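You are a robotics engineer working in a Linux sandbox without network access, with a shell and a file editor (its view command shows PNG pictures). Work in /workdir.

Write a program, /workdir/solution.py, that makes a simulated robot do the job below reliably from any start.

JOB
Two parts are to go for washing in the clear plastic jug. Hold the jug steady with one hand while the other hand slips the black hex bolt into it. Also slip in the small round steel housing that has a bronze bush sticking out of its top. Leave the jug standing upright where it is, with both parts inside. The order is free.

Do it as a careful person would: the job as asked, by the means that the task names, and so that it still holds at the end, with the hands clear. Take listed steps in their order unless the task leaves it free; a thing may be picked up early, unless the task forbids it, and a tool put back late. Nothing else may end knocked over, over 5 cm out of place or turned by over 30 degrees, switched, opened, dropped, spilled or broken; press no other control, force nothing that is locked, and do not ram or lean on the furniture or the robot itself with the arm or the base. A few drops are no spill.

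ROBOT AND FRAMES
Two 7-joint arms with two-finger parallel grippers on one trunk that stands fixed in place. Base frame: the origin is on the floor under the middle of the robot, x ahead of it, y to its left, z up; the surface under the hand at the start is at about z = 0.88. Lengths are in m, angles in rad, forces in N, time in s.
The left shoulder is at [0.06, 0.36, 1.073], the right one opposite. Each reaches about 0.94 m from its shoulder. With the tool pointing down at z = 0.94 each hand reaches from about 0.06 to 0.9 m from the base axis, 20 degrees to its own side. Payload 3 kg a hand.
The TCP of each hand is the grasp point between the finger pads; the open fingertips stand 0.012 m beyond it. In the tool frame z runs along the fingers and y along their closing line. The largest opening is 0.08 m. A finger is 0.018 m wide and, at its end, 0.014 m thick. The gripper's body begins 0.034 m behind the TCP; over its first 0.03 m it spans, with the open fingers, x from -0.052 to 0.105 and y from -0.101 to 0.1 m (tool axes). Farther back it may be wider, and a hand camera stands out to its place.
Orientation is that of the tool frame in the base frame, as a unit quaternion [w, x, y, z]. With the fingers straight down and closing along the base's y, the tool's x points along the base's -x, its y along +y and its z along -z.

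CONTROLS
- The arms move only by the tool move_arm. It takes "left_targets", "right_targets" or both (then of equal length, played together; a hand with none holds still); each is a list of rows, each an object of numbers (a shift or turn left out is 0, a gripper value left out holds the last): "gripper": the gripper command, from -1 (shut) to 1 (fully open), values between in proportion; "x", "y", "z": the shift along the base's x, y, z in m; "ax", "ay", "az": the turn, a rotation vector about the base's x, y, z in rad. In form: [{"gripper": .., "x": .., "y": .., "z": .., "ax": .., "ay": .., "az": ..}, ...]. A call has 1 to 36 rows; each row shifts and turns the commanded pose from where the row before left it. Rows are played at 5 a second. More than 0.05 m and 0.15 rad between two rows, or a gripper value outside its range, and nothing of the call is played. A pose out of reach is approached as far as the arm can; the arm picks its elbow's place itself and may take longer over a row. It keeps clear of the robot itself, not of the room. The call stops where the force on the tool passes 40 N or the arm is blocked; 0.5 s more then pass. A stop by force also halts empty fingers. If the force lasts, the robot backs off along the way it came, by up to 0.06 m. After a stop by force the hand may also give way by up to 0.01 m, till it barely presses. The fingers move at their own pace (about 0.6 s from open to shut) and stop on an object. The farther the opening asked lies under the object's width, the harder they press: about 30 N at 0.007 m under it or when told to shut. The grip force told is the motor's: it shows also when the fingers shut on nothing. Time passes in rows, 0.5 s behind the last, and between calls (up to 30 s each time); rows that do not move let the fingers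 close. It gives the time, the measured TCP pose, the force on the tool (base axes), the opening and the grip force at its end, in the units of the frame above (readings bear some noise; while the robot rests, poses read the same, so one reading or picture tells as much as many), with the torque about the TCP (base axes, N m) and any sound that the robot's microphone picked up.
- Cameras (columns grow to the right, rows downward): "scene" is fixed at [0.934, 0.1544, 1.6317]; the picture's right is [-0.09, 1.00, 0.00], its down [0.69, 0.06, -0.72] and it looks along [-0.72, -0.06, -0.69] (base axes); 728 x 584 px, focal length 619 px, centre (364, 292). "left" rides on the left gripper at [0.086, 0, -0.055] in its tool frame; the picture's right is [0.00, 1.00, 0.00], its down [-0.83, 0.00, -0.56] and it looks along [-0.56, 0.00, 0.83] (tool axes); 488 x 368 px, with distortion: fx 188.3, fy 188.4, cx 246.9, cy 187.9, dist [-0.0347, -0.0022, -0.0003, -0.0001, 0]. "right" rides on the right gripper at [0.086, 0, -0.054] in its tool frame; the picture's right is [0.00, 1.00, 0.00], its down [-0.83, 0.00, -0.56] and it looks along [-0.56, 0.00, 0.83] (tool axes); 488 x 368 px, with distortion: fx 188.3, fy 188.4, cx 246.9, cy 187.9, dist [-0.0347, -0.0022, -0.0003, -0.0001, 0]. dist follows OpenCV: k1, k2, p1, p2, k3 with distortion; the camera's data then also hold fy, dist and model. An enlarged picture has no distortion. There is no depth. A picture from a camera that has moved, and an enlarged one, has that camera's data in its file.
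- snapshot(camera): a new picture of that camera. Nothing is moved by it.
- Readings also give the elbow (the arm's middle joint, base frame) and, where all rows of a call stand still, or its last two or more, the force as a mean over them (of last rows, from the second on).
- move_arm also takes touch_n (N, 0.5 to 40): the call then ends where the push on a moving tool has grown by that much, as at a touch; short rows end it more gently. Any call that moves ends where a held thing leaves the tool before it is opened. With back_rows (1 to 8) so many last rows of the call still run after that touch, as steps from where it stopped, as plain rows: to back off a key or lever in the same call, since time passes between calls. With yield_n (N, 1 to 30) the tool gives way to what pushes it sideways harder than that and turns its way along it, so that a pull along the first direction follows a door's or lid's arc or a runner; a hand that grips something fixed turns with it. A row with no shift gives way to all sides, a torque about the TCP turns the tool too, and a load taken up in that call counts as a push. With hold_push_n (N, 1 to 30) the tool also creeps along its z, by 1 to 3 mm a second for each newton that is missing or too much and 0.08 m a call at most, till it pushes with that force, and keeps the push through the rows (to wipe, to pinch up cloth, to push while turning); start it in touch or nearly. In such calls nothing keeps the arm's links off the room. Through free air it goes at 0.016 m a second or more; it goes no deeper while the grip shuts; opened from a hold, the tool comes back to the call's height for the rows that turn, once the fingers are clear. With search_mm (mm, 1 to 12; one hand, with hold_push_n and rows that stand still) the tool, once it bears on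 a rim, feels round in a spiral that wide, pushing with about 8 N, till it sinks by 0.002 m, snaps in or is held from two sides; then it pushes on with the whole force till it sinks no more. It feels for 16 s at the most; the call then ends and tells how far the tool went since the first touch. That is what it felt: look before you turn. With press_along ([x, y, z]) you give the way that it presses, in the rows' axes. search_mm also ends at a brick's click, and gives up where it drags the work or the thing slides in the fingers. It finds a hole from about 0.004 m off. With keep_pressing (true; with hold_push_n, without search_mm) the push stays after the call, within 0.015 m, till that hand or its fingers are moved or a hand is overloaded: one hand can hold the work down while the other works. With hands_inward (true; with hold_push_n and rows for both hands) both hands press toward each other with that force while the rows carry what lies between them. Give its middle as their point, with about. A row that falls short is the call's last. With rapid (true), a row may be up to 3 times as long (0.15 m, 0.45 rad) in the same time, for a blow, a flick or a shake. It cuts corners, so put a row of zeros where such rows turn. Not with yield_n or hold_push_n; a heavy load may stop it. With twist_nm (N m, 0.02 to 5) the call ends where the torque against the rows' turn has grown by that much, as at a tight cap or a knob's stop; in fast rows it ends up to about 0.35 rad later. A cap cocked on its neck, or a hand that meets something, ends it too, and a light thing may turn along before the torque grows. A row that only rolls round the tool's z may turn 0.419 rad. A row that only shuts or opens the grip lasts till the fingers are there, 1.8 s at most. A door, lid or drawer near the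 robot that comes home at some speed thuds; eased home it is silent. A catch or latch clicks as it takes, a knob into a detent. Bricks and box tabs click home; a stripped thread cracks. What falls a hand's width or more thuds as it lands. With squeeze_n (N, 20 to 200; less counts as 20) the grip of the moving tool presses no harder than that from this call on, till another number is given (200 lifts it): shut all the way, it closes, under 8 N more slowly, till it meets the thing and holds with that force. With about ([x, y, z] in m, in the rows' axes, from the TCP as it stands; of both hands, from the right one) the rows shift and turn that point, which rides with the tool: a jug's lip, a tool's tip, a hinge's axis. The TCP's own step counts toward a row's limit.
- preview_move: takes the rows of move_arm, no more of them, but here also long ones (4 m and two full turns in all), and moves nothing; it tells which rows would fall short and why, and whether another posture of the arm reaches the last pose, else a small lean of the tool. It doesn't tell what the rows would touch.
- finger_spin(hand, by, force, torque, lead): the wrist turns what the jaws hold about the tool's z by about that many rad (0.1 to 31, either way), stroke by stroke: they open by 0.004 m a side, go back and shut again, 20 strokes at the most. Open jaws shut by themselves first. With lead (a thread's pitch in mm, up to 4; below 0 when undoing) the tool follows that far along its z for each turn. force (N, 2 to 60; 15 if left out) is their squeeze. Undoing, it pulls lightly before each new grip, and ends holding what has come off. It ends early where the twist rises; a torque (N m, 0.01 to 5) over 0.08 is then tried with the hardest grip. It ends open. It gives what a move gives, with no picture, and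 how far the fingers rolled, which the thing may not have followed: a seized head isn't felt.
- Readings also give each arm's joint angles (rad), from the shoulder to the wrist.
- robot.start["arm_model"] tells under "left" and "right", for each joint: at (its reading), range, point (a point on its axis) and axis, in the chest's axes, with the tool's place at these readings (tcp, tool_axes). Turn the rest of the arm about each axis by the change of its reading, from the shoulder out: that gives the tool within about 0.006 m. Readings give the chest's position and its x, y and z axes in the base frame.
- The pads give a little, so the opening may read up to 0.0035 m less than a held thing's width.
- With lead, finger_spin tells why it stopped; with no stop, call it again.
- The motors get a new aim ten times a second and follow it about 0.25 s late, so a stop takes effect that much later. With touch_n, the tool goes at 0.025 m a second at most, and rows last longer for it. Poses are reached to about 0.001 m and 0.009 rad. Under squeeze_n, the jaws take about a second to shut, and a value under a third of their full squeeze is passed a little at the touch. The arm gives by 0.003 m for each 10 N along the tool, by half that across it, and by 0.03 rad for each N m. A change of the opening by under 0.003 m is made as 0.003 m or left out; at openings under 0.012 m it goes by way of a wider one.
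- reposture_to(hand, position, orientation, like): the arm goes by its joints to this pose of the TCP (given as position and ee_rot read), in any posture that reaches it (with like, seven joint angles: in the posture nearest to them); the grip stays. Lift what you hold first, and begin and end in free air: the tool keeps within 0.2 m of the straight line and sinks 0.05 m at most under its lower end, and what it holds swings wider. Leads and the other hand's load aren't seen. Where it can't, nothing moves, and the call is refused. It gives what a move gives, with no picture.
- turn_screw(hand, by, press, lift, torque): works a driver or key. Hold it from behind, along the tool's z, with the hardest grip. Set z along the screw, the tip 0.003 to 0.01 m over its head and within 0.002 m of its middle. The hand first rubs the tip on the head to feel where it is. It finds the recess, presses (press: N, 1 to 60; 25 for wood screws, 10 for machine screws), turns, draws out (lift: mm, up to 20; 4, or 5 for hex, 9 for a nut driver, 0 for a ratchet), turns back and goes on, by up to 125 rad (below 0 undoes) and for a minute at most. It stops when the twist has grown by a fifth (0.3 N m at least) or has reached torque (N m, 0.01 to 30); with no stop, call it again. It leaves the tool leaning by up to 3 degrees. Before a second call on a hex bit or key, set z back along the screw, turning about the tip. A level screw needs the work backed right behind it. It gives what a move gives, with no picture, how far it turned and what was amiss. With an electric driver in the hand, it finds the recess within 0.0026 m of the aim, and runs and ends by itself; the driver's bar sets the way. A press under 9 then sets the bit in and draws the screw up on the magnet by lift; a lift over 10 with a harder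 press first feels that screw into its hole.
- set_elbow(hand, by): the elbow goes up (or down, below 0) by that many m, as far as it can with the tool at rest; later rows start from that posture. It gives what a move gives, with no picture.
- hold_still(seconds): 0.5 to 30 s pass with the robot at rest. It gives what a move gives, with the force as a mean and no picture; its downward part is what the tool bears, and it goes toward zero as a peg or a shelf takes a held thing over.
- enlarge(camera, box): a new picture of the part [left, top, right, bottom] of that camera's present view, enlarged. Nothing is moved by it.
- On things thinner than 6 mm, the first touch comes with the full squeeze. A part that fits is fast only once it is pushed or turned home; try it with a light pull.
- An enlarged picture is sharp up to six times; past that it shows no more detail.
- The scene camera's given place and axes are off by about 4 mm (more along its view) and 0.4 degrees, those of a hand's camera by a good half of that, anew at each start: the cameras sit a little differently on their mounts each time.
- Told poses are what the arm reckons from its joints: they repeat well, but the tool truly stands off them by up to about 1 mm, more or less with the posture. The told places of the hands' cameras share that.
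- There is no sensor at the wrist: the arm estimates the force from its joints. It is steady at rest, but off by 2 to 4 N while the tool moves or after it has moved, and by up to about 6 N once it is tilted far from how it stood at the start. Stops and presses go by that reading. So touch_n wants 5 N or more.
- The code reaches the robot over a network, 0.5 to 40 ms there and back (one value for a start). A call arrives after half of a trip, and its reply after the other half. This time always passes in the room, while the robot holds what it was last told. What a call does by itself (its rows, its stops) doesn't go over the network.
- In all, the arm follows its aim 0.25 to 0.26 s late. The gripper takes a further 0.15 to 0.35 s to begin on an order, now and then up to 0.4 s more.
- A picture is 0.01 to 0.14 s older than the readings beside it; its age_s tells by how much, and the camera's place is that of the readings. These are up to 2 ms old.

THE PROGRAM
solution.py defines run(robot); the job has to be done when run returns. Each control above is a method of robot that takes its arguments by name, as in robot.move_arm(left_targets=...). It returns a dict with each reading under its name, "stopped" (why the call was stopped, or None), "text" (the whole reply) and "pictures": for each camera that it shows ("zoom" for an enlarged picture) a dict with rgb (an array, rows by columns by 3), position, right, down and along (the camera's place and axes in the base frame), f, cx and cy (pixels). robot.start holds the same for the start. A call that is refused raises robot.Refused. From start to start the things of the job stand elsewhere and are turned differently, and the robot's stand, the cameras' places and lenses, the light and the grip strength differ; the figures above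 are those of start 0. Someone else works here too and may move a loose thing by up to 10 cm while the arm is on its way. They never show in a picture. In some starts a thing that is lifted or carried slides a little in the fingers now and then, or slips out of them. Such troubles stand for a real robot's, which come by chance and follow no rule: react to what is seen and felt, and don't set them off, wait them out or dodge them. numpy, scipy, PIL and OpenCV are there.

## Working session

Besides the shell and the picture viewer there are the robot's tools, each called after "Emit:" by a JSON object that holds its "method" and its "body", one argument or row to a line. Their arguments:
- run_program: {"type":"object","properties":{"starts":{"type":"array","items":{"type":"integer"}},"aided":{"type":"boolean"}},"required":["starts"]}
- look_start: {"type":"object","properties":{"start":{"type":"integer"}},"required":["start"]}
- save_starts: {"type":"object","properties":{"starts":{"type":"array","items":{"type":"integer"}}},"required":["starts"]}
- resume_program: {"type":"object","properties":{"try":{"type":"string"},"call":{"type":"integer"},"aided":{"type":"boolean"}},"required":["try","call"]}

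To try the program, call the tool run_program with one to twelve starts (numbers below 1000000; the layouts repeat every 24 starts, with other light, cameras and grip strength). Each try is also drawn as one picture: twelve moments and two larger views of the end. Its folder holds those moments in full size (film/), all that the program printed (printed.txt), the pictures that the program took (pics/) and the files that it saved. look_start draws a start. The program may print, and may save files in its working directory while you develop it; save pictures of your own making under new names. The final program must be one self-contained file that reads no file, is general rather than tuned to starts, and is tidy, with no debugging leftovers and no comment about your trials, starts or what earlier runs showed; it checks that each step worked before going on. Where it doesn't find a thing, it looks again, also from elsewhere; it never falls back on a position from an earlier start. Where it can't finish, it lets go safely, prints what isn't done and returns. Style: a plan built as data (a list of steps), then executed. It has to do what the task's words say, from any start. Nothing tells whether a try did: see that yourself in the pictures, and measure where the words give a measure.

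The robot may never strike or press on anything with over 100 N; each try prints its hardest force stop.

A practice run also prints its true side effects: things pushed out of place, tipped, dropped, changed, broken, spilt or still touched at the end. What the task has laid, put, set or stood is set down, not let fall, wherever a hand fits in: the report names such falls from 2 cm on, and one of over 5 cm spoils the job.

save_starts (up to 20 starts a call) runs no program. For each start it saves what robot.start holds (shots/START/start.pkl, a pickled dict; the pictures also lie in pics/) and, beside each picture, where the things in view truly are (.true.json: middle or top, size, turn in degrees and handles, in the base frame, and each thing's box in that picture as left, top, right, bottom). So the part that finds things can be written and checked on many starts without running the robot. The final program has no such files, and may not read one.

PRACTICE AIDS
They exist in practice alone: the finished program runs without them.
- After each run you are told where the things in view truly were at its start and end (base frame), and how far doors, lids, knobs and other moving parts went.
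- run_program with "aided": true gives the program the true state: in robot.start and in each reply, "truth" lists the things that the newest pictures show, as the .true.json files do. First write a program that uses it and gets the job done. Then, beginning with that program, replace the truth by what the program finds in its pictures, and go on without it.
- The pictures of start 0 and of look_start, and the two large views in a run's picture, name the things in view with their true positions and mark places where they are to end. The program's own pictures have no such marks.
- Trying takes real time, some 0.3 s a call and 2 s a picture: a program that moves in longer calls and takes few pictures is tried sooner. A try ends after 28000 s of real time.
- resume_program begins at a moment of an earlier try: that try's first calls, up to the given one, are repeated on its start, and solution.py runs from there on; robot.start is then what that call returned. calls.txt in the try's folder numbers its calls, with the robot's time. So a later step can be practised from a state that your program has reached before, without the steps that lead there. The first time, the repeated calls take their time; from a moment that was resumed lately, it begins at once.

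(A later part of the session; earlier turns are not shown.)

```bash
cd /workdir && ls && cat mk.sh && wc -l src/*.py && cat src/head.py src/kin.py
```

```text
__pycache__
e1.py
e2.py
e3.py
e4.py
e5.py
e6.py
geo.py
lib.py
mk.sh
mont.py
offl.py
pics
runs
shots
solution.py
src
start0
tab.py
tclose.py
tk.py
tstart.py
#!/bin/bash
cd /workdir/src; F="head.py kin.py plan.py see.py rig.py job.py"
case $1 in truth) F="$F dev_truth.py dev_log.py";; log) F="$F dev_log.py";; esac
cat $F > ../solution.py; python3 -m py_compile ../solution.py && wc -l ../solution.py
   44 src/dev_log.py
   41 src/dev_truth.py
   48 src/explib.py
   39 src/head.py
  263 src/job.py
  268 src/kin.py
  132 src/kin_old.py
  363 src/plan.py
   80 src/rig.py
  263 src/see.py
 1541 total
"""Put the bush housing and the hex bolt into the clear jug while the other hand holds the jug.

The program finds the three things by matching their outlines in the pictures, chooses which hand
holds and how, builds a list of steps and executes it. A step that fails its check leads to a new
look and a new plan.
"""
from dataclasses import dataclass, replace
from itertools import product

import cv2
import numpy as np
from scipy.sparse.csgraph import dijkstra
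from scipy.spatial.transform import Rotation

HANDS = ("left", "right")
OTHER = {"left": "right", "right": "left"}
UP = np.array([0.0, 0.0, 1.0])

# Heights (m): the bench top, what may stand on it where the work is, and what may stand at its far ends.
BENCH = 0.88
CLUTTER_HEIGHT = 0.07
TALL_HEIGHT = 0.25
WORK_HALF_WIDTH = 0.54

# The jug, measured from the middle of its foot; its x axis points at the handle.
JUG_HEIGHT = 0.145
JUG_FLOOR = 0.004
RIM_RADIUS = 0.0594
FOOT_RADIUS = 0.0505
HANDLE_WIDTH = 0.022
HANDLE_LINE = np.array([(0.058, 0.134), (0.08, 0.135), (0.089, 0.132), (0.0945, 0.125), (0.096, 0.116), (0.0946, 0.03)])
WALL_THICKNESS = 0.003
SPOUT_FLANK_ANGLE = 0.55
SPOUT_FLANK_OFFSET = 0.021

# The parts as stacks of cylinders (radius, from, to) along their own z axis.
HOUSING_STACK = ((0.034, 0.0, 0.008), (0.0245, 0.008, 0.03), (0.012, 0.03, 0.046))
BOLT_STACK = ((0.006, -0.026, 0.0185), (0.01, 0.0185, 0.026))


# ---------------------------------------------------------------- geometry

def unit(v):
    v = np.asarray(v, float)
    return v / (np.linalg.norm(v, axis=-1, keepdims=True) + 1e-12)


def heading(angle):
    return np.stack([np.cos(angle), np.sin(angle), np.zeros_like(angle, float)], -1)


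def turn(axis, angle):
    """Rotation matrices about one axis, for an angle or an array of angles."""
    K = np.cross(np.eye(3), unit(axis))
    angle = np.asarray(angle, float)[..., None, None]
    return np.eye(3) + np.sin(angle) * K + (1 - np.cos(angle)) * (K @ K)


def apply(R, v):
    return (R @ v[..., None])[..., 0]


def inverse(R):
    return np.swapaxes(R, -1, -2)


def angle_about(axis, u, v):
    return np.arctan2(np.cross(u, v) @ axis, (u * v).sum(-1) - (u @ axis) * (v @ axis))


def two_turns(first, second, u, v, branch):
    """Angles about two perpendicular axes that take u to v; NaN where there are none."""
    a, b = v @ first, u @ second
    square = (u * u).sum(-1) - a * a - b * b
    c = branch * np.sqrt(np.where(square > 0, square, np.nan))
    between = np.multiply.outer(a, first) + np.multiply.outer(b, second) + np.multiply.outer(c, np.cross(first, second))
    return angle_about(first, between, v), angle_about(second, u, between)


def wrapped(angle):
    return (angle + np.pi) % (2 * np.pi) - np.pi


def from_quat(q):
    return Rotation.from_quat(np.roll(q, -1)).as_matrix()


def to_quat(R):
    return np.roll(Rotation.from_matrix(R).as_quat(), 1).tolist()


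def twist(old, new):
    """The rotation vector that takes one orientation to another."""
    return Rotation.from_matrix(new @ old.T).as_rotvec()


def tool_frame(fingers, closing):
    z = unit(fingers)
    y = unit(closing - (closing @ z) * z)
    return np.column_stack([np.cross(y, z), y, z])


def ring(radius, z, count):
    return heading(np.linspace(0, 2 * np.pi, count, endpoint=False)) * np.reshape(radius, (-1, 1)) + UP * z


def rim_radius(angle):
    """Radius of the jug's rim, with the spout opposite the handle."""
    return RIM_RADIUS + 0.012 * np.exp(-(wrapped(angle - np.pi) / 0.27) ** 2)


def polyline(points, count):
    run = np.r_[0, np.cumsum(np.linalg.norm(np.diff(points, axis=0), axis=1))]
    return np.column_stack([np.interp(np.linspace(0, run[-1], count), run, column) for column in points.T])


def jug_shell():
    rim = rim_radius(np.linspace(0, 2 * np.pi, 60, endpoint=False))
    rings = [ring(rim, JUG_HEIGHT, 60)]
    rings += [ring(np.interp(z, (0, JUG_HEIGHT), (FOOT_RADIUS, RIM_RADIUS - 0.001)), z, 30) for z in np.linspace(0.01, 0.13, 7)]
    rings += [np.insert(polyline(HANDLE_LINE + 0.003, 14), 1, side * HANDLE_WIDTH / 2, axis=1) for side in (-1, 1)]
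    return np.vstack(rings)


def stack_shell(stack):
    return np.vstack([ring(r, z, int(6 + 400 * r)) for r, low, high in stack for z in (low, high)])


SHELLS = {"jug": jug_shell(), "housing": stack_shell(HOUSING_STACK), "bolt": stack_shell(BOLT_STACK)}


class Table:
    """Named arrays of equal length."""

    def __init__(self, **columns):
        self.__dict__.update(columns)

    @classmethod
    def of(cls, rows):
        return cls(**{name: np.array([row[name] for row in rows]) for name in rows[0]})

    @classmethod
    def joined(cls, tables):
        return cls(**{name: np.concatenate([vars(t)[name] for t in tables]) for name in vars(tables[0])})

    def __getitem__(self, index):
        return type(self)(**{name: column[index] for name, column in vars(self).items()})


@dataclass
class Thing:
    """A rigid thing: its kind, and its own frame in the base frame."""
    kind: str
    pos: np.ndarray
    rot: np.ndarray

    def place(self, points):
        return points @ self.rot.T + self.pos

    def shell(self):
        return self.place(SHELLS[self.kind])


# ---------------------------------------------------------------- the robot's shape and kinematics

def hand_boxes(opening):
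    """Boxes (low corner, high corner) in the tool frame: body, fittings, camera, then the four finger boxes."""
    w = opening / 2
    boxes = [((-0.02, -0.101, -0.06), (0.02, 0.101, -0.034)), ((-0.03, -0.103, -0.112), (0.03, 0.103, -0.06)),
             ((-0.052, -0.018, -0.08), (-0.02, 0.018, -0.037)), ((0.074, -0.014, -0.084), (0.108, 0.014, -0.046)),
             ((0.03, -0.007, -0.112), (0.09, 0.007, -0.072))]
    for near, far in ((w, w + 0.014), (-w - 0.014, -w)):
        boxes.append(((-0.009, near, -0.01), (0.009, far, 0.012)))
    for near, far in ((w + 0.008, w + 0.026), (-w - 0.026, -w - 0.008)):
        boxes.append(((-0.0105, near, -0.034), (0.0105, far, -0.01)))
    return np.array(boxes)


BODY = slice(0, 5)
CAMERA_PLACE, CAMERA_AXIS = np.array([0.086, 0, -0.055]), np.array([-0.56, 0, 0.83])


def box_gap(pos, rot, boxes, points):
    """Least distance between points of the base frame and boxes that ride on each of the given tool poses."""
    local = ((points - pos[..., None, :]) @ rot).astype(np.float32)
    least = np.full(local.shape[:-2], np.inf, np.float32)
    for low, high in boxes.astype(np.float32):
        outside = np.maximum(np.maximum(low - local, local - high), 0)
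        least = np.minimum(least, np.einsum("...k,...k", outside, outside).min(-1))
    return np.sqrt(least)


def lowest(pos, rot, boxes):
    """Height of the lowest corner of the boxes for each tool pose."""
    rise = rot[..., 2, :]
    return pos[..., 2] + (rise @ boxes.mean(1).T - np.abs(rise) @ (boxes[:, 1] - boxes[:, 0]).T / 2).min(-1)


def ball_gap(a, radius_a, b, radius_b):
    """Least gap between each set of balls in a (..., m, 3) and the one set b (k, 3)."""
    a, b = (a - b[0]).astype(np.float32), (b - b[0]).astype(np.float32)
    square = (a * a).sum(-1)[..., None] + (b * b).sum(-1) - 2 * a @ b.T
    return ((np.sqrt(np.maximum(square, 0)) - np.float32(radius_b)).min(-1) - radius_a).min(-1)


class Arm:
    """Kinematics of one arm, and balls that cover it."""

    SWINGS = np.array([0, 0.08, 0.17, 0.28, 0.42, 0.6, 0.85, 1.2, 1.7, 2.4])

    def __init__(self, start, hand):
        model = start["arm_model"][hand]
        chest = np.array(start["chest position"], float)
        self.side = 1 if hand == "left" else -1
        self.at = np.array(model["at"], float)
        self.low, self.high = np.array(model["range"], float).T
        self.point = np.array(model["point"], float) + chest
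        self.axis = unit(model["axis"])
        self.tcp = np.array(model["tcp"], float) + chest
        self.rot = Rotation.from_matrix(np.array(model["tool_axes"], float).T).as_matrix()
        offset = self.point[6] - self.point[5]
        self.knuckle = offset - (offset @ self.axis[6]) * self.axis[6]
        self.rest = np.array([0.3, 0.0, 0.2, 1.9, 0.0, 1.1, 0.0])
        self.cover()

    def cover(self):
        p, a, tool = self.point, self.axis, self.rot[:, 2]
        upper, fore, knuckle = unit(p[2] - p[1]), a[4] * np.sign(a[4] @ (p[4] - p[3])), p[5] + self.knuckle
        balls = [(0, p[0] - UP * d, 0.07) for d in (0.12, 0.22)]
        balls += [(1, p[1] + a[1] * d, 0.062) for d in (-0.07, 0, 0.07)]
        balls += [(2, p[1] + upper * d, 0.062) for d in (0.12, 0.2, 0.28)]
        balls += [(3, p[3] + a[3] * d, 0.06) for d in (-0.055, 0, 0.055)]
        balls += [(4, p[4] - fore * d - a[5] * s, r) for d, s, r in (
            (0.31, 0, 0.062), (0.23, 0, 0.062), (0.17, 0.04, 0.05), (0.12, 0.075, 0.04), (0.07, 0.085, 0.04),
            (0, 0.08, 0.054), (0, 0.04, 0.054))]
        balls += [(5, p[5] + a[5] * 0.008, 0.052), (5, p[5] + self.knuckle / 2, 0.052)]
        balls += [(5, knuckle + tool * d, 0.049) for d in (-0.038, 0, 0.035)]
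        hand = [(0, 0, -0.132, 0.047), (0, 0.06 * self.side, -0.124, 0.034), (0, -0.07 * self.side, -0.112, 0.024)]
        hand += [(0, y, -0.052, 0.024) for y in np.linspace(-0.081, 0.081, 7)]
        hand += [(0, y, -0.084, 0.031) for y in np.linspace(-0.078, 0.078, 6)]
        hand += [(-0.035, 0, -0.058, 0.028), (0.091, 0, -0.065, 0.022), (0.06, 0, -0.09, 0.016)]
        self.arm_balls = len(balls) + 3
        hand += [(0, y, -0.012, 0.026) for y in (-0.028, 0.028)]
        balls += [(6, self.tcp + self.rot @ ball[:3], ball[3]) for ball in hand]
        self.link, self.centre, self.radius = (np.array(column) for column in zip(*balls))

    def links(self, q):
        """Rigid motion (R, t) of each link from the model's posture, for joint angles of shape (..., 7)."""
        R, t, Rs, ts = np.eye(3), np.zeros(3), [], []
        for i in range(7):
            J = turn(self.axis[i], q[..., i] - self.at[i])
            t = t + apply(R, self.point[i] - J @ self.point[i])
            R = R @ J
            Rs.append(R)
            ts.append(t)
        return np.stack(Rs, -3), np.stack(ts, -2)

    def pose(self, q):
        R, t = self.links(q)
        return R[..., 6, :, :] @ self.tcp + t[..., 6, :], R[..., 6, :, :] @ self.rot

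    def balls(self, q):
        R, t = self.links(q)
        return np.concatenate([self.centre[self.link == i] @ inverse(R[..., i, :, :]) + t[..., i, None, :] for i in range(7)], -2)

    def postures(self, pos, rot):
        """Closed-form joint angles (n, k, 7) for n poses, over both branches of wrist and shoulder; NaN where none."""
        a, shoulder, elbow, wrist = self.axis, self.point[0], self.point[3], self.point[4]
        M = (rot @ self.rot.T)[:, None]
        outward = apply(inverse(M), (pos - shoulder)[:, None])
        d7 = angle_about(a[6], outward, self.knuckle) + np.r_[self.SWINGS, -self.SWINGS[1:], np.pi]
        M6 = M @ turn(a[6], -d7)
        to_shoulder = shoulder - pos[:, None] - M6 @ (wrist - self.tcp)
        u, v = wrist - elbow, shoulder - elbow
        cosine = (u @ u + v @ v - (to_shoulder ** 2).sum(-1)) / (2 * np.linalg.norm(u) * np.linalg.norm(v))
        d4 = angle_about(a[3], u, v) - np.arccos(np.where(np.abs(cosine) < 1, cosine, np.nan))
        R4 = turn(a[3], d4)
        found = []
        for flip in (1, -1):
            d5, d6 = two_turns(a[4], a[5], apply(inverse(M6), to_shoulder), inverse(R4) @ v + elbow - wrist, flip)
            M3 = M6 @ inverse(R4 @ turn(a[4], d5) @ turn(a[5], d6))
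            for lean in (1, -1):
                d1, d2 = two_turns(a[0], a[1], a[2], M3 @ a[2], lean)
                d3 = angle_about(a[2], a[1], inverse(turn(a[0], d1) @ turn(a[1], d2)) @ M3 @ a[1])
                found.append(np.stack([d1, d2, d3, d4, d5, d6, d7], -1))
        return self.low + (np.concatenate(found, 1) + self.at - self.low) % (2 * np.pi)

    def strain(self, q):
        """How awkward a posture is: far from rest, near a joint's end or near full stretch; inf if unusable."""
        room = np.minimum(q - self.low, self.high - q)
        cost = ((q - self.rest) ** 2) @ np.array([0.12, 0.06, 0.15, 0.0, 0.06, 0.03, 0.015])
        cost += 5 * (np.maximum(0.45 - room, 0) ** 2).sum(-1) + 3 * np.maximum(1.1 - q[..., 3], 0) ** 2
        return np.where((room.min(-1) > 0.1) & (q[..., 3] > 0.66), cost, np.inf)

    def follow(self, pos, rot, q, rounds=12):
        """Joint angles for poses near the postures q, by damped least squares, and which poses were met."""
        for _ in range(rounds):
            R, t = self.links(q)
            p = R[..., 6, :, :] @ self.tcp + t[..., 6, :]
            miss = rot @ inverse(R[..., 6, :, :] @ self.rot)
            miss = Rotation.from_matrix(miss.reshape(-1, 3, 3)).as_rotvec().reshape(p.shape)
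            error = np.concatenate([pos - p, 0.3 * miss], -1)
            axes = apply(R, self.axis)
            Jt = np.concatenate([np.cross(axes, p[..., None, :] - apply(R, self.point) - t), 0.3 * axes], -1)
            step = Jt @ np.linalg.solve(inverse(Jt) @ Jt + 2e-4 * np.eye(6), error[..., None])
            q = np.clip(q + np.clip(step[..., 0], -0.3, 0.3), self.low + 0.05, self.high - 0.05)
        return q, np.linalg.norm(error, axis=-1) < 0.001
```

```bash
cd /workdir && cat src/plan.py
```

```text
# ---------------------------------------------------------------- choosing grips

TILTS = np.radians([0, 15, -15, 30, -30, 42, -42, 54, -54])
YAWS = np.radians(np.arange(0, 360, 15))
DOWN = tool_frame(-UP, np.array([0.0, 1.0, 0.0]))
HALF_TURN = np.diag([-1.0, -1.0, 1.0])
LOOSEN = 0.01
LEANS = (0.0, 0.8)


class Moves(Table):
    """A table of straight approaches, one to a row.

    pos, rot: the tool's end pose; back: from there to where the approach begins; width: of what is gripped;
    opening: of the fingers around it; load: pose (4 x 4) of the carried part in the tool frame; cost: lower is better.
    """

    def __len__(self):
        return np.size(self.cost)

    def first(self, count):
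        return [self[i] for i in range(min(count, len(self)))]

    def costing(self, extra):
        """The rows that stay usable with this extra cost, cheapest first."""
        cost = self.cost + extra
        order = np.argsort(cost)[:np.isfinite(cost).sum()]
        return Moves(**{**vars(self), "cost": cost})[order]

    def following(self, old, new):
        """The same approaches after their thing has gone from old to new."""
        R = new.rot @ old.rot.T
        return Moves(**{**vars(self), "pos": (self.pos - old.pos) @ R.T + new.pos, "rot": R @ self.rot, "back": self.back @ R.T})

    def track(self, count):
        return self.pos[:, None] + np.linspace(0, 1, count)[:, None] * self.back[:, None]


def tightness(gap, least, ample):
    """Cost of a gap: nothing from ample on, 1 at least, unusable under that."""
    return np.where(gap >= least, (np.maximum(ample - gap, 0) / (ample - least)) ** 2, np.inf)


def tip_drop(rot):
    """How far the fingertips' lowest corner lies under the TCP."""
    return -0.012 * rot[2, 2] + 0.009 * abs(rot[2, 0]) + 0.02 * abs(rot[2, 1])


def headroom(balls, radius):
    """Least height of each set of balls over whatever may stand on the bench."""
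    aside = np.minimum(np.abs(balls[..., 1]) + radius - WORK_HALF_WIDTH, balls[..., 0] + radius - 0.3)
    over_tall = np.maximum(balls[..., 2] - radius - BENCH - TALL_HEIGHT, -aside)
    return np.minimum(balls[..., 2] - radius - BENCH - CLUTTER_HEIGHT, over_tall).min(-1)


def self_gap(arm, balls):
    """Gap between the wrist or hand and the same arm's column and shoulder."""
    near, far = np.flatnonzero(arm.link <= 2)[:-1], arm.link >= 5
    distance = np.linalg.norm(balls[..., near, None, :] - balls[..., None, far, :], axis=-1)
    return (distance - arm.radius[near, None] - arm.radius[far]).min((-1, -2))


def jug_gap(jug, balls, radius):
    if jug is None:
        return np.full(balls.shape[:-2], np.inf)
    x, y, z = np.moveaxis((balls - jug.pos) @ jug.rot, -1, 0)
    above = np.maximum(z - JUG_HEIGHT, 0)
    body = np.hypot(x, y) - RIM_RADIUS - 0.002
    slab = np.hypot(np.maximum(np.abs(x - 0.015) - 0.087, 0), np.maximum(np.abs(y) - 0.013, 0))
    return (np.hypot(np.maximum(np.minimum(body, slab), 0), above) - radius).min(-1)


def fitted(arm, moves, jug):
    """The moves that this arm can make, each with its postures at the end (q) and at the beginning (q_back)."""
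    if len(moves):
        q = arm.postures(moves.pos, moves.rot)
        strain = arm.strain(q)
        order = np.argsort(strain, 1)[:, :6]
        q, strain = np.take_along_axis(q, order[:, :, None], 1), np.take_along_axis(strain, order, 1)
        balls = arm.balls(np.nan_to_num(q))
        links, radius = balls[:, :, 5:arm.arm_balls], arm.radius[5:arm.arm_balls]
        strain += tightness(headroom(links, radius), -0.015, 0.02) + tightness(jug_gap(jug, links, radius), 0.005, 0.03)
        strain += tightness(self_gap(arm, balls), 0.01, 0.04)
        moves = Moves(**vars(moves), q=q[np.arange(len(q)), strain.argmin(1)]).costing(strain.min(1))
    if not len(moves):
        return moves
    moves.q_back, met = arm.follow(moves.pos + moves.back, moves.rot, moves.q, 8)
    moves.balls = arm.balls(np.stack([moves.q, (moves.q + moves.q_back) / 2, moves.q_back], 1))
    swing = np.abs(moves.q_back - moves.q).max(1)
    return moves.costing(np.where(met & (swing < 0.9), 0.3 * arm.strain(moves.q_back) + swing ** 2, np.inf))


def holds(jug):
    """Ways to hold the jug: by the handle's bar, by its top, or by the rim with the hand leaning clear of the mouth."""
    rows = []

    def add(pos, rot, width, cost):
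        opening = width + 0.03
        for flip in (np.eye(3), HALF_TURN):
            rows.append(dict(pos=pos, rot=rot @ flip, back=-0.06 * rot[:, 2], width=width, opening=opening, cost=cost))

    x, y = np.eye(3)[:2]
    for pitch, skew in product(np.radians([30, 45, 60, 75]), np.radians([0, 14, -14, 27, -27])):
        add(np.array([0.0955, 0, 0.112]), turn(UP, skew) @ turn(y, pitch) @ DOWN, HANDLE_WIDTH, 1.5 * skew ** 2)
    for pitch, roll in product(np.radians([0, 15, 30]), np.radians([0, 14, -14, 25, -25])):
        add(np.array([0.084, 0, 0.133]), turn(x, roll) @ turn(y, pitch) @ DOWN, HANDLE_WIDTH, 0.3 + 2.5 * roll ** 2)
    for side, lean in product((1, -1), np.radians([48, 58, 66])):
        rot = turn(y, 0.12) @ turn(x, -side * lean) @ tool_frame(-UP, x)
        pos = np.array([RIM_RADIUS + 0.0008, side * SPOUT_FLANK_OFFSET, JUG_HEIGHT + tip_drop(rot) - 0.0098])
        around = turn(UP, side * (np.pi - SPOUT_FLANK_ANGLE))
        add(around @ pos, around @ rot, WALL_THICKNESS, 2.5)
    moves = Moves.of(rows).following(Thing("jug", np.zeros(3), np.eye(3)), jug)
    body = hand_boxes(0)[BODY]
    return moves.costing(0.3 * tightness(box_gap(moves.pos, moves.rot, body, jug.shell()), 0.002, 0.006)
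                         + 0.5 * tightness(lowest(moves.pos, moves.rot, body) - BENCH - CLUTTER_HEIGHT, 0.003, 0.02))


def stands(part):
    return part.kind == "housing" and part.rot[2, 2] > 0.9


def picks(part, obstacles):
    """Ways to take a part off the bench: across the housing's boss or across the bolt's shank."""
    rows = []

    def add(place, rot, width, cost, group=0, settled=part.rot):
        load = np.eye(4)
        load[:3, :3], load[:3, 3] = rot.T @ settled, rot.T @ (part.pos - place)
        rows.append(dict(pos=place, rot=rot, back=0.1 * rot[:, 2] / rot[2, 2], width=width,
                         opening=width + (0.031 if part.kind == "housing" else 0.028), cost=cost, group=group, load=load))

    x, y = np.eye(3)[:2]
    axis = part.rot[:, 2]
    bearing = np.arctan2(axis[1], axis[0])
    boss, flange_top, _ = HOUSING_STACK[1]
    if stands(part):
        for (group, tilt), yaw in product(enumerate(TILTS), YAWS):
            rot = turn(UP, yaw) @ turn(y, tilt) @ DOWN
            add(part.pos + UP * (flange_top + 0.002 + tip_drop(rot)), rot, 2 * boss, 0.8 * tilt ** 2, group)
    elif part.kind == "housing":
        for tilt, roll, flip in product((0, 0.15, -0.15), (0, 0.2, -0.2, 0.4, -0.4), (np.eye(3), HALF_TURN)):
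            rot = turn(axis, roll) @ turn(UP, bearing) @ turn(y, tilt - np.arcsin(axis[2])) @ DOWN @ flip
            add(part.place(UP * (0.022 + 0.01 * abs(tilt))) - 0.004 * rot[:, 2], rot, 2 * boss, 20 * tilt ** 2 + 4 * roll ** 2)
    else:
        skews = (0, 0.25, -0.25, 0.6, -0.6)
        for station, tilt, skew, roll, end in product((0.001, -0.009), TILTS[:5], skews, (0, 0.15, -0.15), (0, np.pi)):
            rot = turn(UP, bearing + end + skew) @ turn(x, roll) @ turn(y, tilt) @ DOWN
            place = part.place(UP * station) * (1 - UP) + UP * (BENCH + 0.0022 + tip_drop(rot))
            cost = 2 * tilt ** 2 + 8 * skew ** 2 + 50 * roll ** 2 + 30 * abs(station)
            add(place, rot, 2 * BOLT_STACK[0][0], cost, settled=turn(UP, skew) @ part.rot)
    moves = Moves.of(rows)
    boxes = hand_boxes(moves.opening[0])
    gap = box_gap(moves.track(5), moves.rot[:, None], boxes, obstacles).min(1)
    return moves.costing(2 * tightness(gap, 0.005, 0.02) + tightness(lowest(moves.pos, moves.rot, boxes[BODY]) - BENCH, 0.022, 0.045))


def carried(kind, load):
    return SHELLS[kind] @ inverse(load[..., :3, :3]) + load[..., None, :3, 3]


def box_points(boxes, spacing):
    """Points along the edges of boxes."""
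    points = []
    for low, high in boxes:
        steps = [np.linspace(a, b, int((b - a) / spacing) + 2) for a, b in zip(low, high)]
        grid = np.stack(np.meshgrid(*steps), -1).reshape(-1, 3)
        points.append(grid[(np.isclose(grid, low) | np.isclose(grid, high)).sum(1) >= 2])
    return np.vstack(points)


def drops(jug, kind, pick, tilts):
    """Ways to lower the part, gripped as in pick, into the jug's mouth as deep as the gripper's body allows."""
    rows = []
    part = carried(kind, pick.load)
    middle = (part.min(0) + part.max(0)) / 2
    for tilt, yaw, (entry, slant) in product(tilts, YAWS, ((0, 0), (0.012, 0), (0.013, 0.4))):
        rot = turn(UP, yaw) @ turn(np.eye(3)[1], tilt) @ DOWN
        aside = heading(yaw) * (1 if tilt > 0 else -1)
        way = UP + slant * aside
        bottom = (part @ rot[2]).min()
        for height in (-0.028, -0.018, -0.007, 0.002, 0.012, 0.022):
            depth = -(height + bottom)
            if depth > 0.011:
                pos = jug.pos + UP * (JUG_HEIGHT + height) + aside * (entry - slant * depth) - (rot @ middle) * (1 - UP)
                rows.append(dict(pos=pos, rot=rot, back=way * (depth + 0.055), cost=22 * (height + 0.028) + 10 * entry,
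                                 group=pick.group, load=pick.load, opening=min(pick.width + LOOSEN, 0.08)))
    moves = Moves.of(rows)
    boxes = hand_boxes(moves.opening[0])
    moves = moves.costing(0.3 * tightness(box_gap(moves.pos, moves.rot, boxes[BODY], jug.shell()[:90]), 0.005, 0.008))
    inside = np.vstack([part, box_points(boxes[5:], 1)]) @ inverse(moves.rot) + (moves.pos - jug.pos)[:, None]
    sunk = JUG_HEIGHT + 0.002 - inside[..., 2]
    at_rim = inside + sunk[..., None] * (moves.back / moves.back[:, 2:])[:, None]
    wall = np.interp(inside[..., 2], (0, JUG_HEIGHT), (FOOT_RADIUS, RIM_RADIUS)) - 0.002
    gap = np.minimum(wall - np.linalg.norm(inside[..., :2], axis=-1), RIM_RADIUS - 0.002 - np.linalg.norm(at_rim[..., :2], axis=-1))
    return moves.costing(tightness(np.where(sunk > 0, gap, 1).min(1), 0.005, 0.016))


def beside_holder(arm, moves, kind, holder, hold, most=30):
    """The best of these moves that keep clear of the other arm as it holds the jug."""
    if not len(moves):
        return moves
    theirs, n = holder.balls(hold.q), arm.arm_balls
    hands = ball_gap(moves.balls[:, :, n:-2], arm.radius[n:-2], theirs[n:-2], holder.radius[n:-2]).min(1)
    moves = moves.costing(1.5 * tightness(hands, 0.003, 0.035))[:4 * most]
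    links = np.minimum(ball_gap(moves.balls[:, :, :n], arm.radius[:n], theirs, holder.radius),
                       ball_gap(moves.balls[:, :, n:], arm.radius[n:], theirs[:n], holder.radius[:n])).min(1)
    moves = moves.costing(1.5 * tightness(links, 0.01, 0.05))[:most]
    if not len(moves):
        return moves
    own = box_points(hand_boxes(moves.opening[0]), 0.02)
    points = np.concatenate([np.broadcast_to(own, (len(moves), *own.shape)), carried(kind, moves.load)], 1) @ inverse(moves.rot)
    swept = (points[:, None] + moves.track(7)[:, :, None]).reshape(len(moves), -1, 3)
    return moves.costing(1.5 * tightness(box_gap(hold.pos, hold.rot, hand_boxes(hold.width), swept), 0.007, 0.025))


@dataclass
class Errand:
    """How one part gets into the jug; early means that it has to be picked up before the jug is held."""
    kind: str
    pick: Moves
    early: bool
    cost: float


def drops_for(arm, jug, part, pick, lean):
    """The drops that this arm can make after these picks; a standing housing leans by no more than lean."""
    if not len(pick):
        return pick
    if not stands(part):
        return fitted(arm, drops(jug, part.kind, pick[0], TILTS), jug)
    moves = Moves.joined([drops(jug, part.kind, pick[pick.group == g][0], TILTS[np.abs(TILTS - TILTS[g]) <= lean])
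                          for g in np.unique(pick.group)])
    return fitted(arm, moves.costing(10 * (1 - (moves.rot @ moves.load[:, :3, :3])[:, 2, 2])), jug)


def best_errand(arm, kind, pick, drop, holder, hold):
    drop = beside_holder(arm, drop, kind, holder, hold, 60)
    errands = []
    for group in np.unique(drop.group) if len(drop) else ():
        ways = pick[pick.group == group]
        free = beside_holder(arm, ways[:40], kind, holder, hold, 4)
        cost = drop.cost[drop.group == group][0]
        errands.append(Errand(kind, ways[0], True, cost + ways.cost[0] + 2.0))
        if len(free):
            errands.append(Errand(kind, free[0], False, cost + free.cost[0]))
    return min(errands, key=lambda e: e.cost, default=None)


def choose(arms, jug, parts, held, lean):
    """The holding hand, its hold and the errands (for the first part at least) that cost least, or None.

    held tells what each hand has now. A hold is kept unless another is clearly better; a part in hand stays there.
    """
    best, missed = (np.inf, None), 12.0
    for hand in HANDS:
        holder, arm = arms[hand], arms[OTHER[hand]]
        mine, theirs = held.get(hand), held.get(OTHER[hand])
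        if mine and mine.kind != "jug":
            continue
        options = []
        for i, part in enumerate(parts):
            if theirs and theirs.kind == part.kind:
                pick = Moves.of([vars(theirs.move)])
            else:
                pick = fitted(arm, picks(part, np.vstack([t.shell() for t in [jug] + parts[i + 1:]])), jug)
            options.append((pick, drops_for(arm, jug, part, pick, lean)))
        floor = [pick.cost[0] + drop.cost[0] if len(drop) else missed for pick, drop in options]
        table = fitted(holder, holds(jug), jug)
        candidates = ([(-2.0, mine.move)] if mine else []) + [(hold.cost, hold) for hold in table.first(len(table))]
        for cost, hold in candidates if len(options[0][1]) else ():
            errands = []
            for i, part in enumerate(parts):
                if cost + sum(floor[i:]) >= best[0]:
                    break
                errand = best_errand(arm, part.kind, *options[i], holder, hold)
                cost += errand.cost if errand else missed if errands else np.inf
                errands += [errand] if errand else []
            else:
                best = min(best, (cost, (hand, hold, errands)), key=lambda b: b[0])
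    return best[1]


def stations(poses):
    """A table of places for the tool to go to, with no approach."""
    return Moves.of([dict(pos=pos, rot=rot, back=np.zeros(3), cost=0.0) for pos, rot in poses])


def vantages(target, distance):
    """Tool poses from which the hand's camera looks at the target from that far."""
    rots = [turn(UP, yaw) @ turn(np.eye(3)[1], tilt) @ DOWN for yaw, tilt in product(YAWS, (-0.25, 0, 0.25))]
    return stations((target - rot @ (CAMERA_PLACE + distance * CAMERA_AXIS), rot) for rot in rots)


def waiting_places(side, height, rot):
    """Tool poses over a hand's own side of the bench, turned about the vertical only."""
    return stations((np.array([x, side * y, height]), turn(UP, yaw) @ rot)
                    for x, y, yaw in product((0.48, 0.56, 0.64), (0.05, 0.15, 0.25, 0.35, 0.45), YAWS[::2]))


# ---------------------------------------------------------------- ways through free air

class Airspace:
    """Joint paths for one arm that keep clear of the bench, the jug, the other arm and itself."""

    MARGIN = 0.03

    def __init__(self, arm, other, other_q, jug=None, load=None):
        self.arm, self.jug, self.load = arm, jug, load
        self.theirs = other.balls(other_q), other.radius

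    def gap(self, q):
        balls, radius = self.arm.balls(q), self.arm.radius
        gap = self_gap(self.arm, balls)
        if self.load is not None:
            pos, rot = self.arm.pose(q)
            points = self.load @ inverse(rot) + pos[..., None, :]
            balls, radius = np.concatenate([balls, points], -2), np.r_[radius, np.full(len(self.load), 0.008)]
        balls, radius = balls[..., 5:, :], radius[5:]
        gap = np.minimum(gap, np.minimum(headroom(balls, radius), ball_gap(balls, radius, *self.theirs)))
        return np.minimum(gap, jug_gap(self.jug, balls, radius))

    def path(self, start, goal):
        """Postures that lead from start to goal, or None. The margin narrows toward an end that is itself tight."""
        ends = np.array([start, goal])
        end_gaps = self.gap(ends)
        end_pos, end_rot = self.arm.pose(ends)

        def free(q):
            pos, rot = self.arm.pose(q)
            away = np.linalg.norm(pos[:, None] - end_pos, axis=-1) + 0.05 * np.linalg.norm(q[:, None] - ends, axis=-1)
            ok = self.gap(q) >= np.minimum(self.MARGIN, (end_gaps - 0.003 + 0.12 * away).min(1))
            if self.load is not None:
                ok &= rot[:, 2, 2] < end_rot[:, 2, 2].max() + 0.25
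                ok &= (pos[:, 0] > end_pos[:, 0].min() - 0.03) & (pos[:, 2] < end_pos[:, 2].max() + 0.12)
            return ok

        def open_between(a, b):
            return free(np.linspace(a, b, int(np.abs(b - a).max() / 0.04) + 3)).all()

        if open_between(start, goal):
            return [goal]
        rng = np.random.default_rng(0)
        for count, spread in ((300, 0.25), (900, 0.6)):
            nodes = start + np.clip(rng.uniform(-0.2, 1.2, (count, 1)), 0, 1) * (goal - start)
            nodes = np.clip(nodes + rng.normal(0, spread, (count, 7)) * rng.uniform(0.3, 1, (count, 1)), self.arm.low + 0.1, self.arm.high - 0.1)
            raised = [self.arm.follow(end_pos + UP * rise, end_rot, ends)[0] for rise in (0.05, 0.1, 0.16)]
            nodes = np.vstack(raised + [nodes[nodes[:, 3] > 0.66]])
            nodes = np.vstack([ends, nodes[free(nodes)][:160]])
            lengths = np.linalg.norm((nodes[:, None] - nodes) * np.array([2, 2, 1.5, 1.5, 1, 1, 0.5]), axis=-1) + 0.4
            for _ in range(400):
                distance, before = dijkstra(lengths, indices=0, return_predecessors=True)
                if not np.isfinite(distance[1]):
                    break
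                route = [1]
                while route[0]:
                    route.insert(0, before[route[0]])
                shut = next(((a, b) for a, b in zip(route, route[1:]) if not open_between(nodes[a], nodes[b])), None)
                if shut is None:
                    return list(nodes[route[1:]])
                lengths[shut] = lengths[shut[::-1]] = np.inf
        return None
```

```bash
cd /workdir && cat src/rig.py src/job.py
```

```text
# ---------------------------------------------------------------- the robot's controls

class Setback(Exception):
    """A step did not pass its check."""


class Rig:
    """The robot with its latest readings, and its elementary moves."""

    def __init__(self, robot):
        self.robot, self.readings = robot, dict(robot.start)
        self.arms = {hand: Arm(robot.start, hand) for hand in HANDS}
        self.first_poses = {hand: self.pose(hand) for hand in HANDS}

    def call(self, control, **arguments):
        try:
            reply = getattr(self.robot, control)(**arguments)
        except self.robot.Refused as refusal:
            raise Setback(f"{control} was refused: {refusal}") from refusal
        self.readings.update(reply)
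        return reply

    def pose(self, hand):
        return np.array(self.readings[f"{hand}_position"], float), from_quat(self.readings[f"{hand}_ee_rot"])

    def posture(self, hand):
        return np.array(self.readings[f"{hand}_joint angles"], float)

    def width(self, hand):
        return self.readings[f"{hand}_gripper_width"]

    def grips(self, hand, width):
        """Whether the fingers press on something of this width."""
        return max(width - 0.005, 0.0012) < self.width(hand) < width + 0.007 and self.readings[f"{hand}_grip_force"] > 6

    def is_at(self, hand, pos, rot, tolerance):
        here, turned = self.pose(hand)
        return np.linalg.norm(here - pos) < tolerance and np.linalg.norm(twist(turned, rot)) < 0.05

    def fingers(self, hand, opening, **options):
        rows = [{"gripper": float(np.clip(opening / 0.04 - 1, -1, 1))}, {}, {}]
        self.call("move_arm", **{f"{hand}_targets": rows}, **options)

    def straight(self, hand, pos, rot, **options):
        """Moves the tool along a straight line; tells whether it arrived."""
        here, turned = self.pose(hand)
        shift, spin = pos - here, twist(turned, rot)
        count = int(min(max(np.linalg.norm(shift) / 0.015, np.linalg.norm(spin) / 0.1), 35)) + 1
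        row = dict(zip(("x", "y", "z", "ax", "ay", "az"), (np.r_[shift, spin] / count).tolist()))
        self.call("move_arm", **{f"{hand}_targets": [dict(row) for _ in range(count)]}, **options)
        return self.is_at(hand, pos, rot, 0.004)

    def swing(self, hand, q, pos, rot):
        """Moves the arm by its joints; tells whether it arrived."""
        self.call("reposture_to", hand=hand, position=pos.tolist(), orientation=to_quat(rot), like=q.tolist())
        return self.is_at(hand, pos, rot, 0.01)

    def camera(self, name):
        """The data of a camera as it stands now."""
        data = dict(self.robot.start["pictures"][name])
        if name in HANDS:
            (first_pos, first_rot), (pos, rot) = self.first_poses[name], self.pose(name)
            R = rot @ first_rot.T
            data.update({axis: R @ data[axis] for axis in ("right", "down", "along")}, position=pos + R @ (data["position"] - first_pos))
        return data

    def picture(self, name, target=None, radius=None):
        """A camera's whole picture, or an enlarged one of the ball around the target (None if that is out of view)."""
        if target is None:
            return self.call("snapshot", camera=name)["pictures"][name]
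        camera = self.camera(name)
        size = np.array(camera["rgb"].shape[1::-1])
        middle, depth = project(camera, target)
        if depth < 0.05 or np.any(middle < 0) or np.any(middle > size):
            return None
        half = np.minimum(camera["f"] * radius / depth * size / size[1], size / 2)
        middle = np.clip(middle, half, size - half)
        return self.call("enlarge", camera=name, box=np.r_[middle - half, middle + half].astype(int).tolist())["pictures"]["zoom"]


# ---------------------------------------------------------------- the job

PARTS = ("housing", "bolt")
TOUCH = 9.0
ROUNDS = 25


@dataclass
class Grip:
    """What a hand has, the approach by which it took it, and whether it still sits as it was taken."""
    kind: str
    move: Moves
    firm: bool = True


class Job:
    """What is known and done so far, the plan for the rest, and the actions that its steps name."""

    def __init__(self, robot):
        self.rig = Rig(robot)
        self.arms = self.rig.arms
        self.things = {}
        self.last_seen = {}
        self.held = {}
        self.delivered = set()
        self.finished = False

    # ---- planning

    def plan(self):
        """The steps still to do, as a list of (action, arguments...)."""
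        slipped = [hand for hand, grip in self.held.items() if not grip.firm]
        if slipped:
            return [(self.release, hand) for hand in slipped]
        wanted = sorted((kind for kind in PARTS if kind not in self.delivered), key=lambda kind: not self.hand_with(kind))
        missing = [kind for kind in ["jug"] + wanted if kind not in self.things]
        if missing:
            return [(self.find, kind) for kind in missing]
        if not wanted:
            return [(self.clear_hands,), (self.inspect,)]
        jug, parts = self.things["jug"], [self.things[kind] for kind in wanted]
        choice = next(filter(None, (choose(self.arms, jug, parts, self.held, lean) for lean in LEANS)), None)
        if choice is None:
            return [(self.clear_hands,), (self.start_over, "no way was found to hold the jug and reach a part")]
        holder, hold, errands = choice
        carrier, steps = OTHER[holder], []
        holding = holder in self.held and self.held[holder].move is hold
        if not holding and self.hand_with("jug"):
            return [(self.make_room,)]
        for errand in errands:
            take = [] if self.hand_with(errand.kind) else [(self.pick, carrier, errand.kind, errand.pick)]
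            if errand.early and take:
                steps += [(self.make_room,)] if holding else []
                steps += [(self.stand_by, holder, errand.pick), *take]
                take, holding = [], False
            if not holding:
                steps += [(self.stand_by, carrier, hold), (self.hold, holder, hold, jug)]
                holding = True
            steps += [*take, (self.slip_in, carrier)]
        return steps

    def hand_with(self, kind):
        return next((hand for hand, grip in self.held.items() if grip.kind == kind), None)

    def forget(self, kind):
        if kind in self.things:
            self.last_seen[kind] = self.things.pop(kind).pos

    def start_over(self, reason):
        for kind in list(self.things):
            self.forget(kind)
        raise Setback(reason)

    # ---- moving

    def check_grips(self):
        """Notices a thing that is no longer between the fingers as it was taken."""
        for hand, grip in self.held.items():
            if grip.firm and not self.rig.grips(hand, grip.move.width):
                grip.firm = False
                raise Setback(f"the {grip.kind} has slipped from the {hand} hand")

    def travel(self, hand, moves, ask_room=True):
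        """Takes the hand through free air to the beginning of the first of these moves that can be reached; gives that move."""
        rig, arm, grip, other = self.rig, self.arms[hand], self.held.get(hand), OTHER[hand]
        load = carried(grip.kind, grip.move.load) if grip else None
        space = Airspace(arm, self.arms[other], rig.posture(other), self.things.get("jug"), load)
        for move in moves:
            path = space.path(rig.posture(hand), move.q_back)
            if path is None:
                continue
            legs = [q for a, b in zip([rig.posture(hand)] + path, path)
                    for q in np.linspace(a, b, int((np.abs(b - a) * (1, 1, 1, 1, 0.7, 0.7, 0.4)).max() / 0.6) + 2)[1:]]
            for q in legs:
                arrived = rig.swing(hand, q, *arm.pose(q))
                self.check_grips()
                if not arrived:
                    raise Setback(f"the {hand} arm was stopped on its way")
            return move
        if not (ask_room and moves) or other == self.hand_with("jug"):
            raise Setback(f"there is no free way for the {hand} arm")
        self.stand_by(other, moves[0], ask_room=False)
        return self.travel(hand, moves, ask_room=False)

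    def go_near(self, hand, places, avoid=(), ask_room=True):
        """Goes to one of these places: a near one, well clear of the other arm, also in the postures to avoid."""
        arm, other = self.arms[hand], self.arms[OTHER[hand]]
        places = fitted(arm, places, self.things.get("jug"))
        if len(places):
            theirs = other.balls(np.array([self.rig.posture(OTHER[hand]), *avoid]))
            gap = np.min([ball_gap(places.balls[:, 0], arm.radius, balls, other.radius) for balls in theirs], 0)
            places = places.costing(4 * tightness(gap, 0.03, 0.2) + 0.3 * np.linalg.norm(places.q - self.rig.posture(hand), axis=1))
        self.travel(hand, places.first(3), ask_room)

    def stand_by(self, hand, move=None, ask_room=True):
        """Leaves the room to the other hand, and to the move that it is about to make."""
        pos, rot = self.rig.pose(hand)
        height, rot = (max(pos[2], BENCH + 0.12), rot) if hand in self.held else (BENCH + 0.36, DOWN)
        self.go_near(hand, waiting_places(self.arms[hand].side, height, rot), (move.q, move.q_back) if move else (), ask_room)

    def enter(self, hand, move):
        """Makes an approach gently, and backs out of it if the hand meets something."""
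        arrived = self.rig.straight(hand, move.pos, move.rot, touch_n=TOUCH)
        if not arrived:
            self.leave(hand, move)
        return arrived

    def leave(self, hand, move):
        if not self.rig.straight(hand, move.pos + move.back, move.rot):
            self.check_grips()
            self.rig.straight(hand, move.pos + move.back, move.rot)

    def take(self, hand, kind, move, squeeze):
        """Makes the approach, shuts the fingers and checks by their opening that they have the thing."""
        if not self.enter(hand, move):
            self.forget(kind)
            raise Setback(f"the {hand} hand met something on its way to the {kind}")
        self.rig.fingers(hand, 0, squeeze_n=squeeze)
        if not self.rig.grips(hand, move.width):
            self.rig.fingers(hand, move.opening)
            self.leave(hand, move)
            self.forget(kind)
            raise Setback(f"the {hand} hand missed the {kind}")
        move.q = self.rig.posture(hand)
        self.held[hand] = Grip(kind, move)

    def aim(self, hand, kind, move, planned):
        """Looks at a thing from close by and shifts the move to where it is; a thing that has moved calls for a new plan."""
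        seen = self.look_closely(kind, hand)
        if seen is None:
            self.forget(kind)
            raise Setback(f"the {kind} is no longer where it was")
        self.things[kind] = seen
        if np.linalg.norm(seen.pos - planned.pos) > 0.02 or np.linalg.norm(twist(planned.rot, seen.rot)) > 0.2:
            raise Setback(f"the {kind} is not where it was")
        return move.following(planned, seen)

    # ---- the steps

    def hold(self, hand, hold, planned):
        self.go_near(hand, vantages(planned.pos + UP * 0.08, 0.3))
        self.rig.fingers(hand, 0.08)
        hold = self.aim(hand, "jug", hold, planned)
        hold.q_back = self.arms[hand].follow(hold.pos + hold.back, hold.rot, hold.q_back)[0]
        self.travel(hand, [hold])
        hold = self.aim(hand, "jug", hold, self.things["jug"])
        self.rig.fingers(hand, hold.opening)
        self.rig.straight(hand, hold.pos + hold.back, hold.rot)
        self.take(hand, "jug", hold, 20)

    def pick(self, hand, kind, pick):
        planned = self.things[kind]
        self.travel(hand, [pick])
        self.rig.fingers(hand, 0.08)
        pick = self.aim(hand, kind, pick, planned)
        self.rig.fingers(hand, pick.opening)
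        self.rig.straight(hand, pick.pos + 0.6 * pick.back, pick.rot)
        self.take(hand, kind, pick, 200)
        self.leave(hand, pick)
        self.check_grips()

    def slip_in(self, hand):
        grip, arm, holder = self.held[hand], self.arms[hand], OTHER[hand]
        ways = drops_for(arm, self.things["jug"], self.things[grip.kind], Moves.of([vars(grip.move)]), LEANS[-1])
        drop = self.travel(hand, beside_holder(arm, ways, grip.kind, self.arms[holder], self.held[holder].move).first(6))
        drop = self.aim(hand, "jug", drop, self.things["jug"])
        self.rig.straight(hand, drop.pos + drop.back, drop.rot)
        self.check_grips()
        arrived = self.enter(hand, drop)
        if arrived and self.rig.grips(holder, self.held[holder].move.width):
            self.rig.fingers(hand, drop.opening)
            del self.held[hand]
            self.forget(grip.kind)
            self.delivered.add(grip.kind)
        if arrived:
            self.leave(hand, drop)
        self.check_grips()
        if not arrived:
            raise Setback(f"the {grip.kind} met something on its way into the jug")
        self.look_closely("jug", hand)

    def let_go(self):
        hand = self.hand_with("jug")
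        if hand:
            hold = self.held.pop(hand).move
            self.rig.fingers(hand, hold.opening)
            self.leave(hand, hold)

    def release(self, hand):
        """Frees a hand. A part that is still between the fingers is set down where it was taken from."""
        grip = self.held[hand]
        grip.firm, pick = False, grip.move
        self.rig.call("hold_still", seconds=2)
        self.forget(grip.kind)
        if grip.kind == "jug":
            self.let_go()
        elif self.rig.width(hand) < 0.004:
            self.last_seen[grip.kind] = self.rig.pose(hand)[0] * (1 - UP) + UP * BENCH
            del self.held[hand]
            if self.rig.pose(hand)[0][2] < (pick.pos + pick.back)[2] - 0.01:
                self.leave(hand, pick)
        else:
            if np.linalg.norm(np.cross(self.rig.pose(hand)[0] - pick.pos, unit(pick.back))) > 0.01:
                self.travel(hand, [pick])
            self.rig.straight(hand, pick.pos, pick.rot, touch_n=TOUCH)
            self.rig.fingers(hand, pick.opening)
            del self.held[hand]
            self.leave(hand, pick)

    def make_room(self):
        """Takes the other hand away from the jug, and then lets go of it."""
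        holder = self.hand_with("jug")
        if holder:
            try:
                self.stand_by(OTHER[holder])
            finally:
                self.let_go()

    def clear_hands(self):
        for hand, grip in list(self.held.items()):
            if grip.kind != "jug":
                self.release(hand)
        holder = self.hand_with("jug")
        self.make_room()
        for hand in [holder] if holder else HANDS:
            self.stand_by(hand)

    def in_jug(self, pos):
        return "jug" in self.things and np.linalg.norm((pos - self.things["jug"].pos)[:2]) < FOOT_RADIUS


def run(robot):
    job = Job(robot)
    setbacks = 0
    while not job.finished and setbacks < ROUNDS:
        try:
            for action, *arguments in job.plan():
                action(*arguments)
        except Setback as setback:
            setbacks += 1
            print(f"Planning anew: {setback}.")
```

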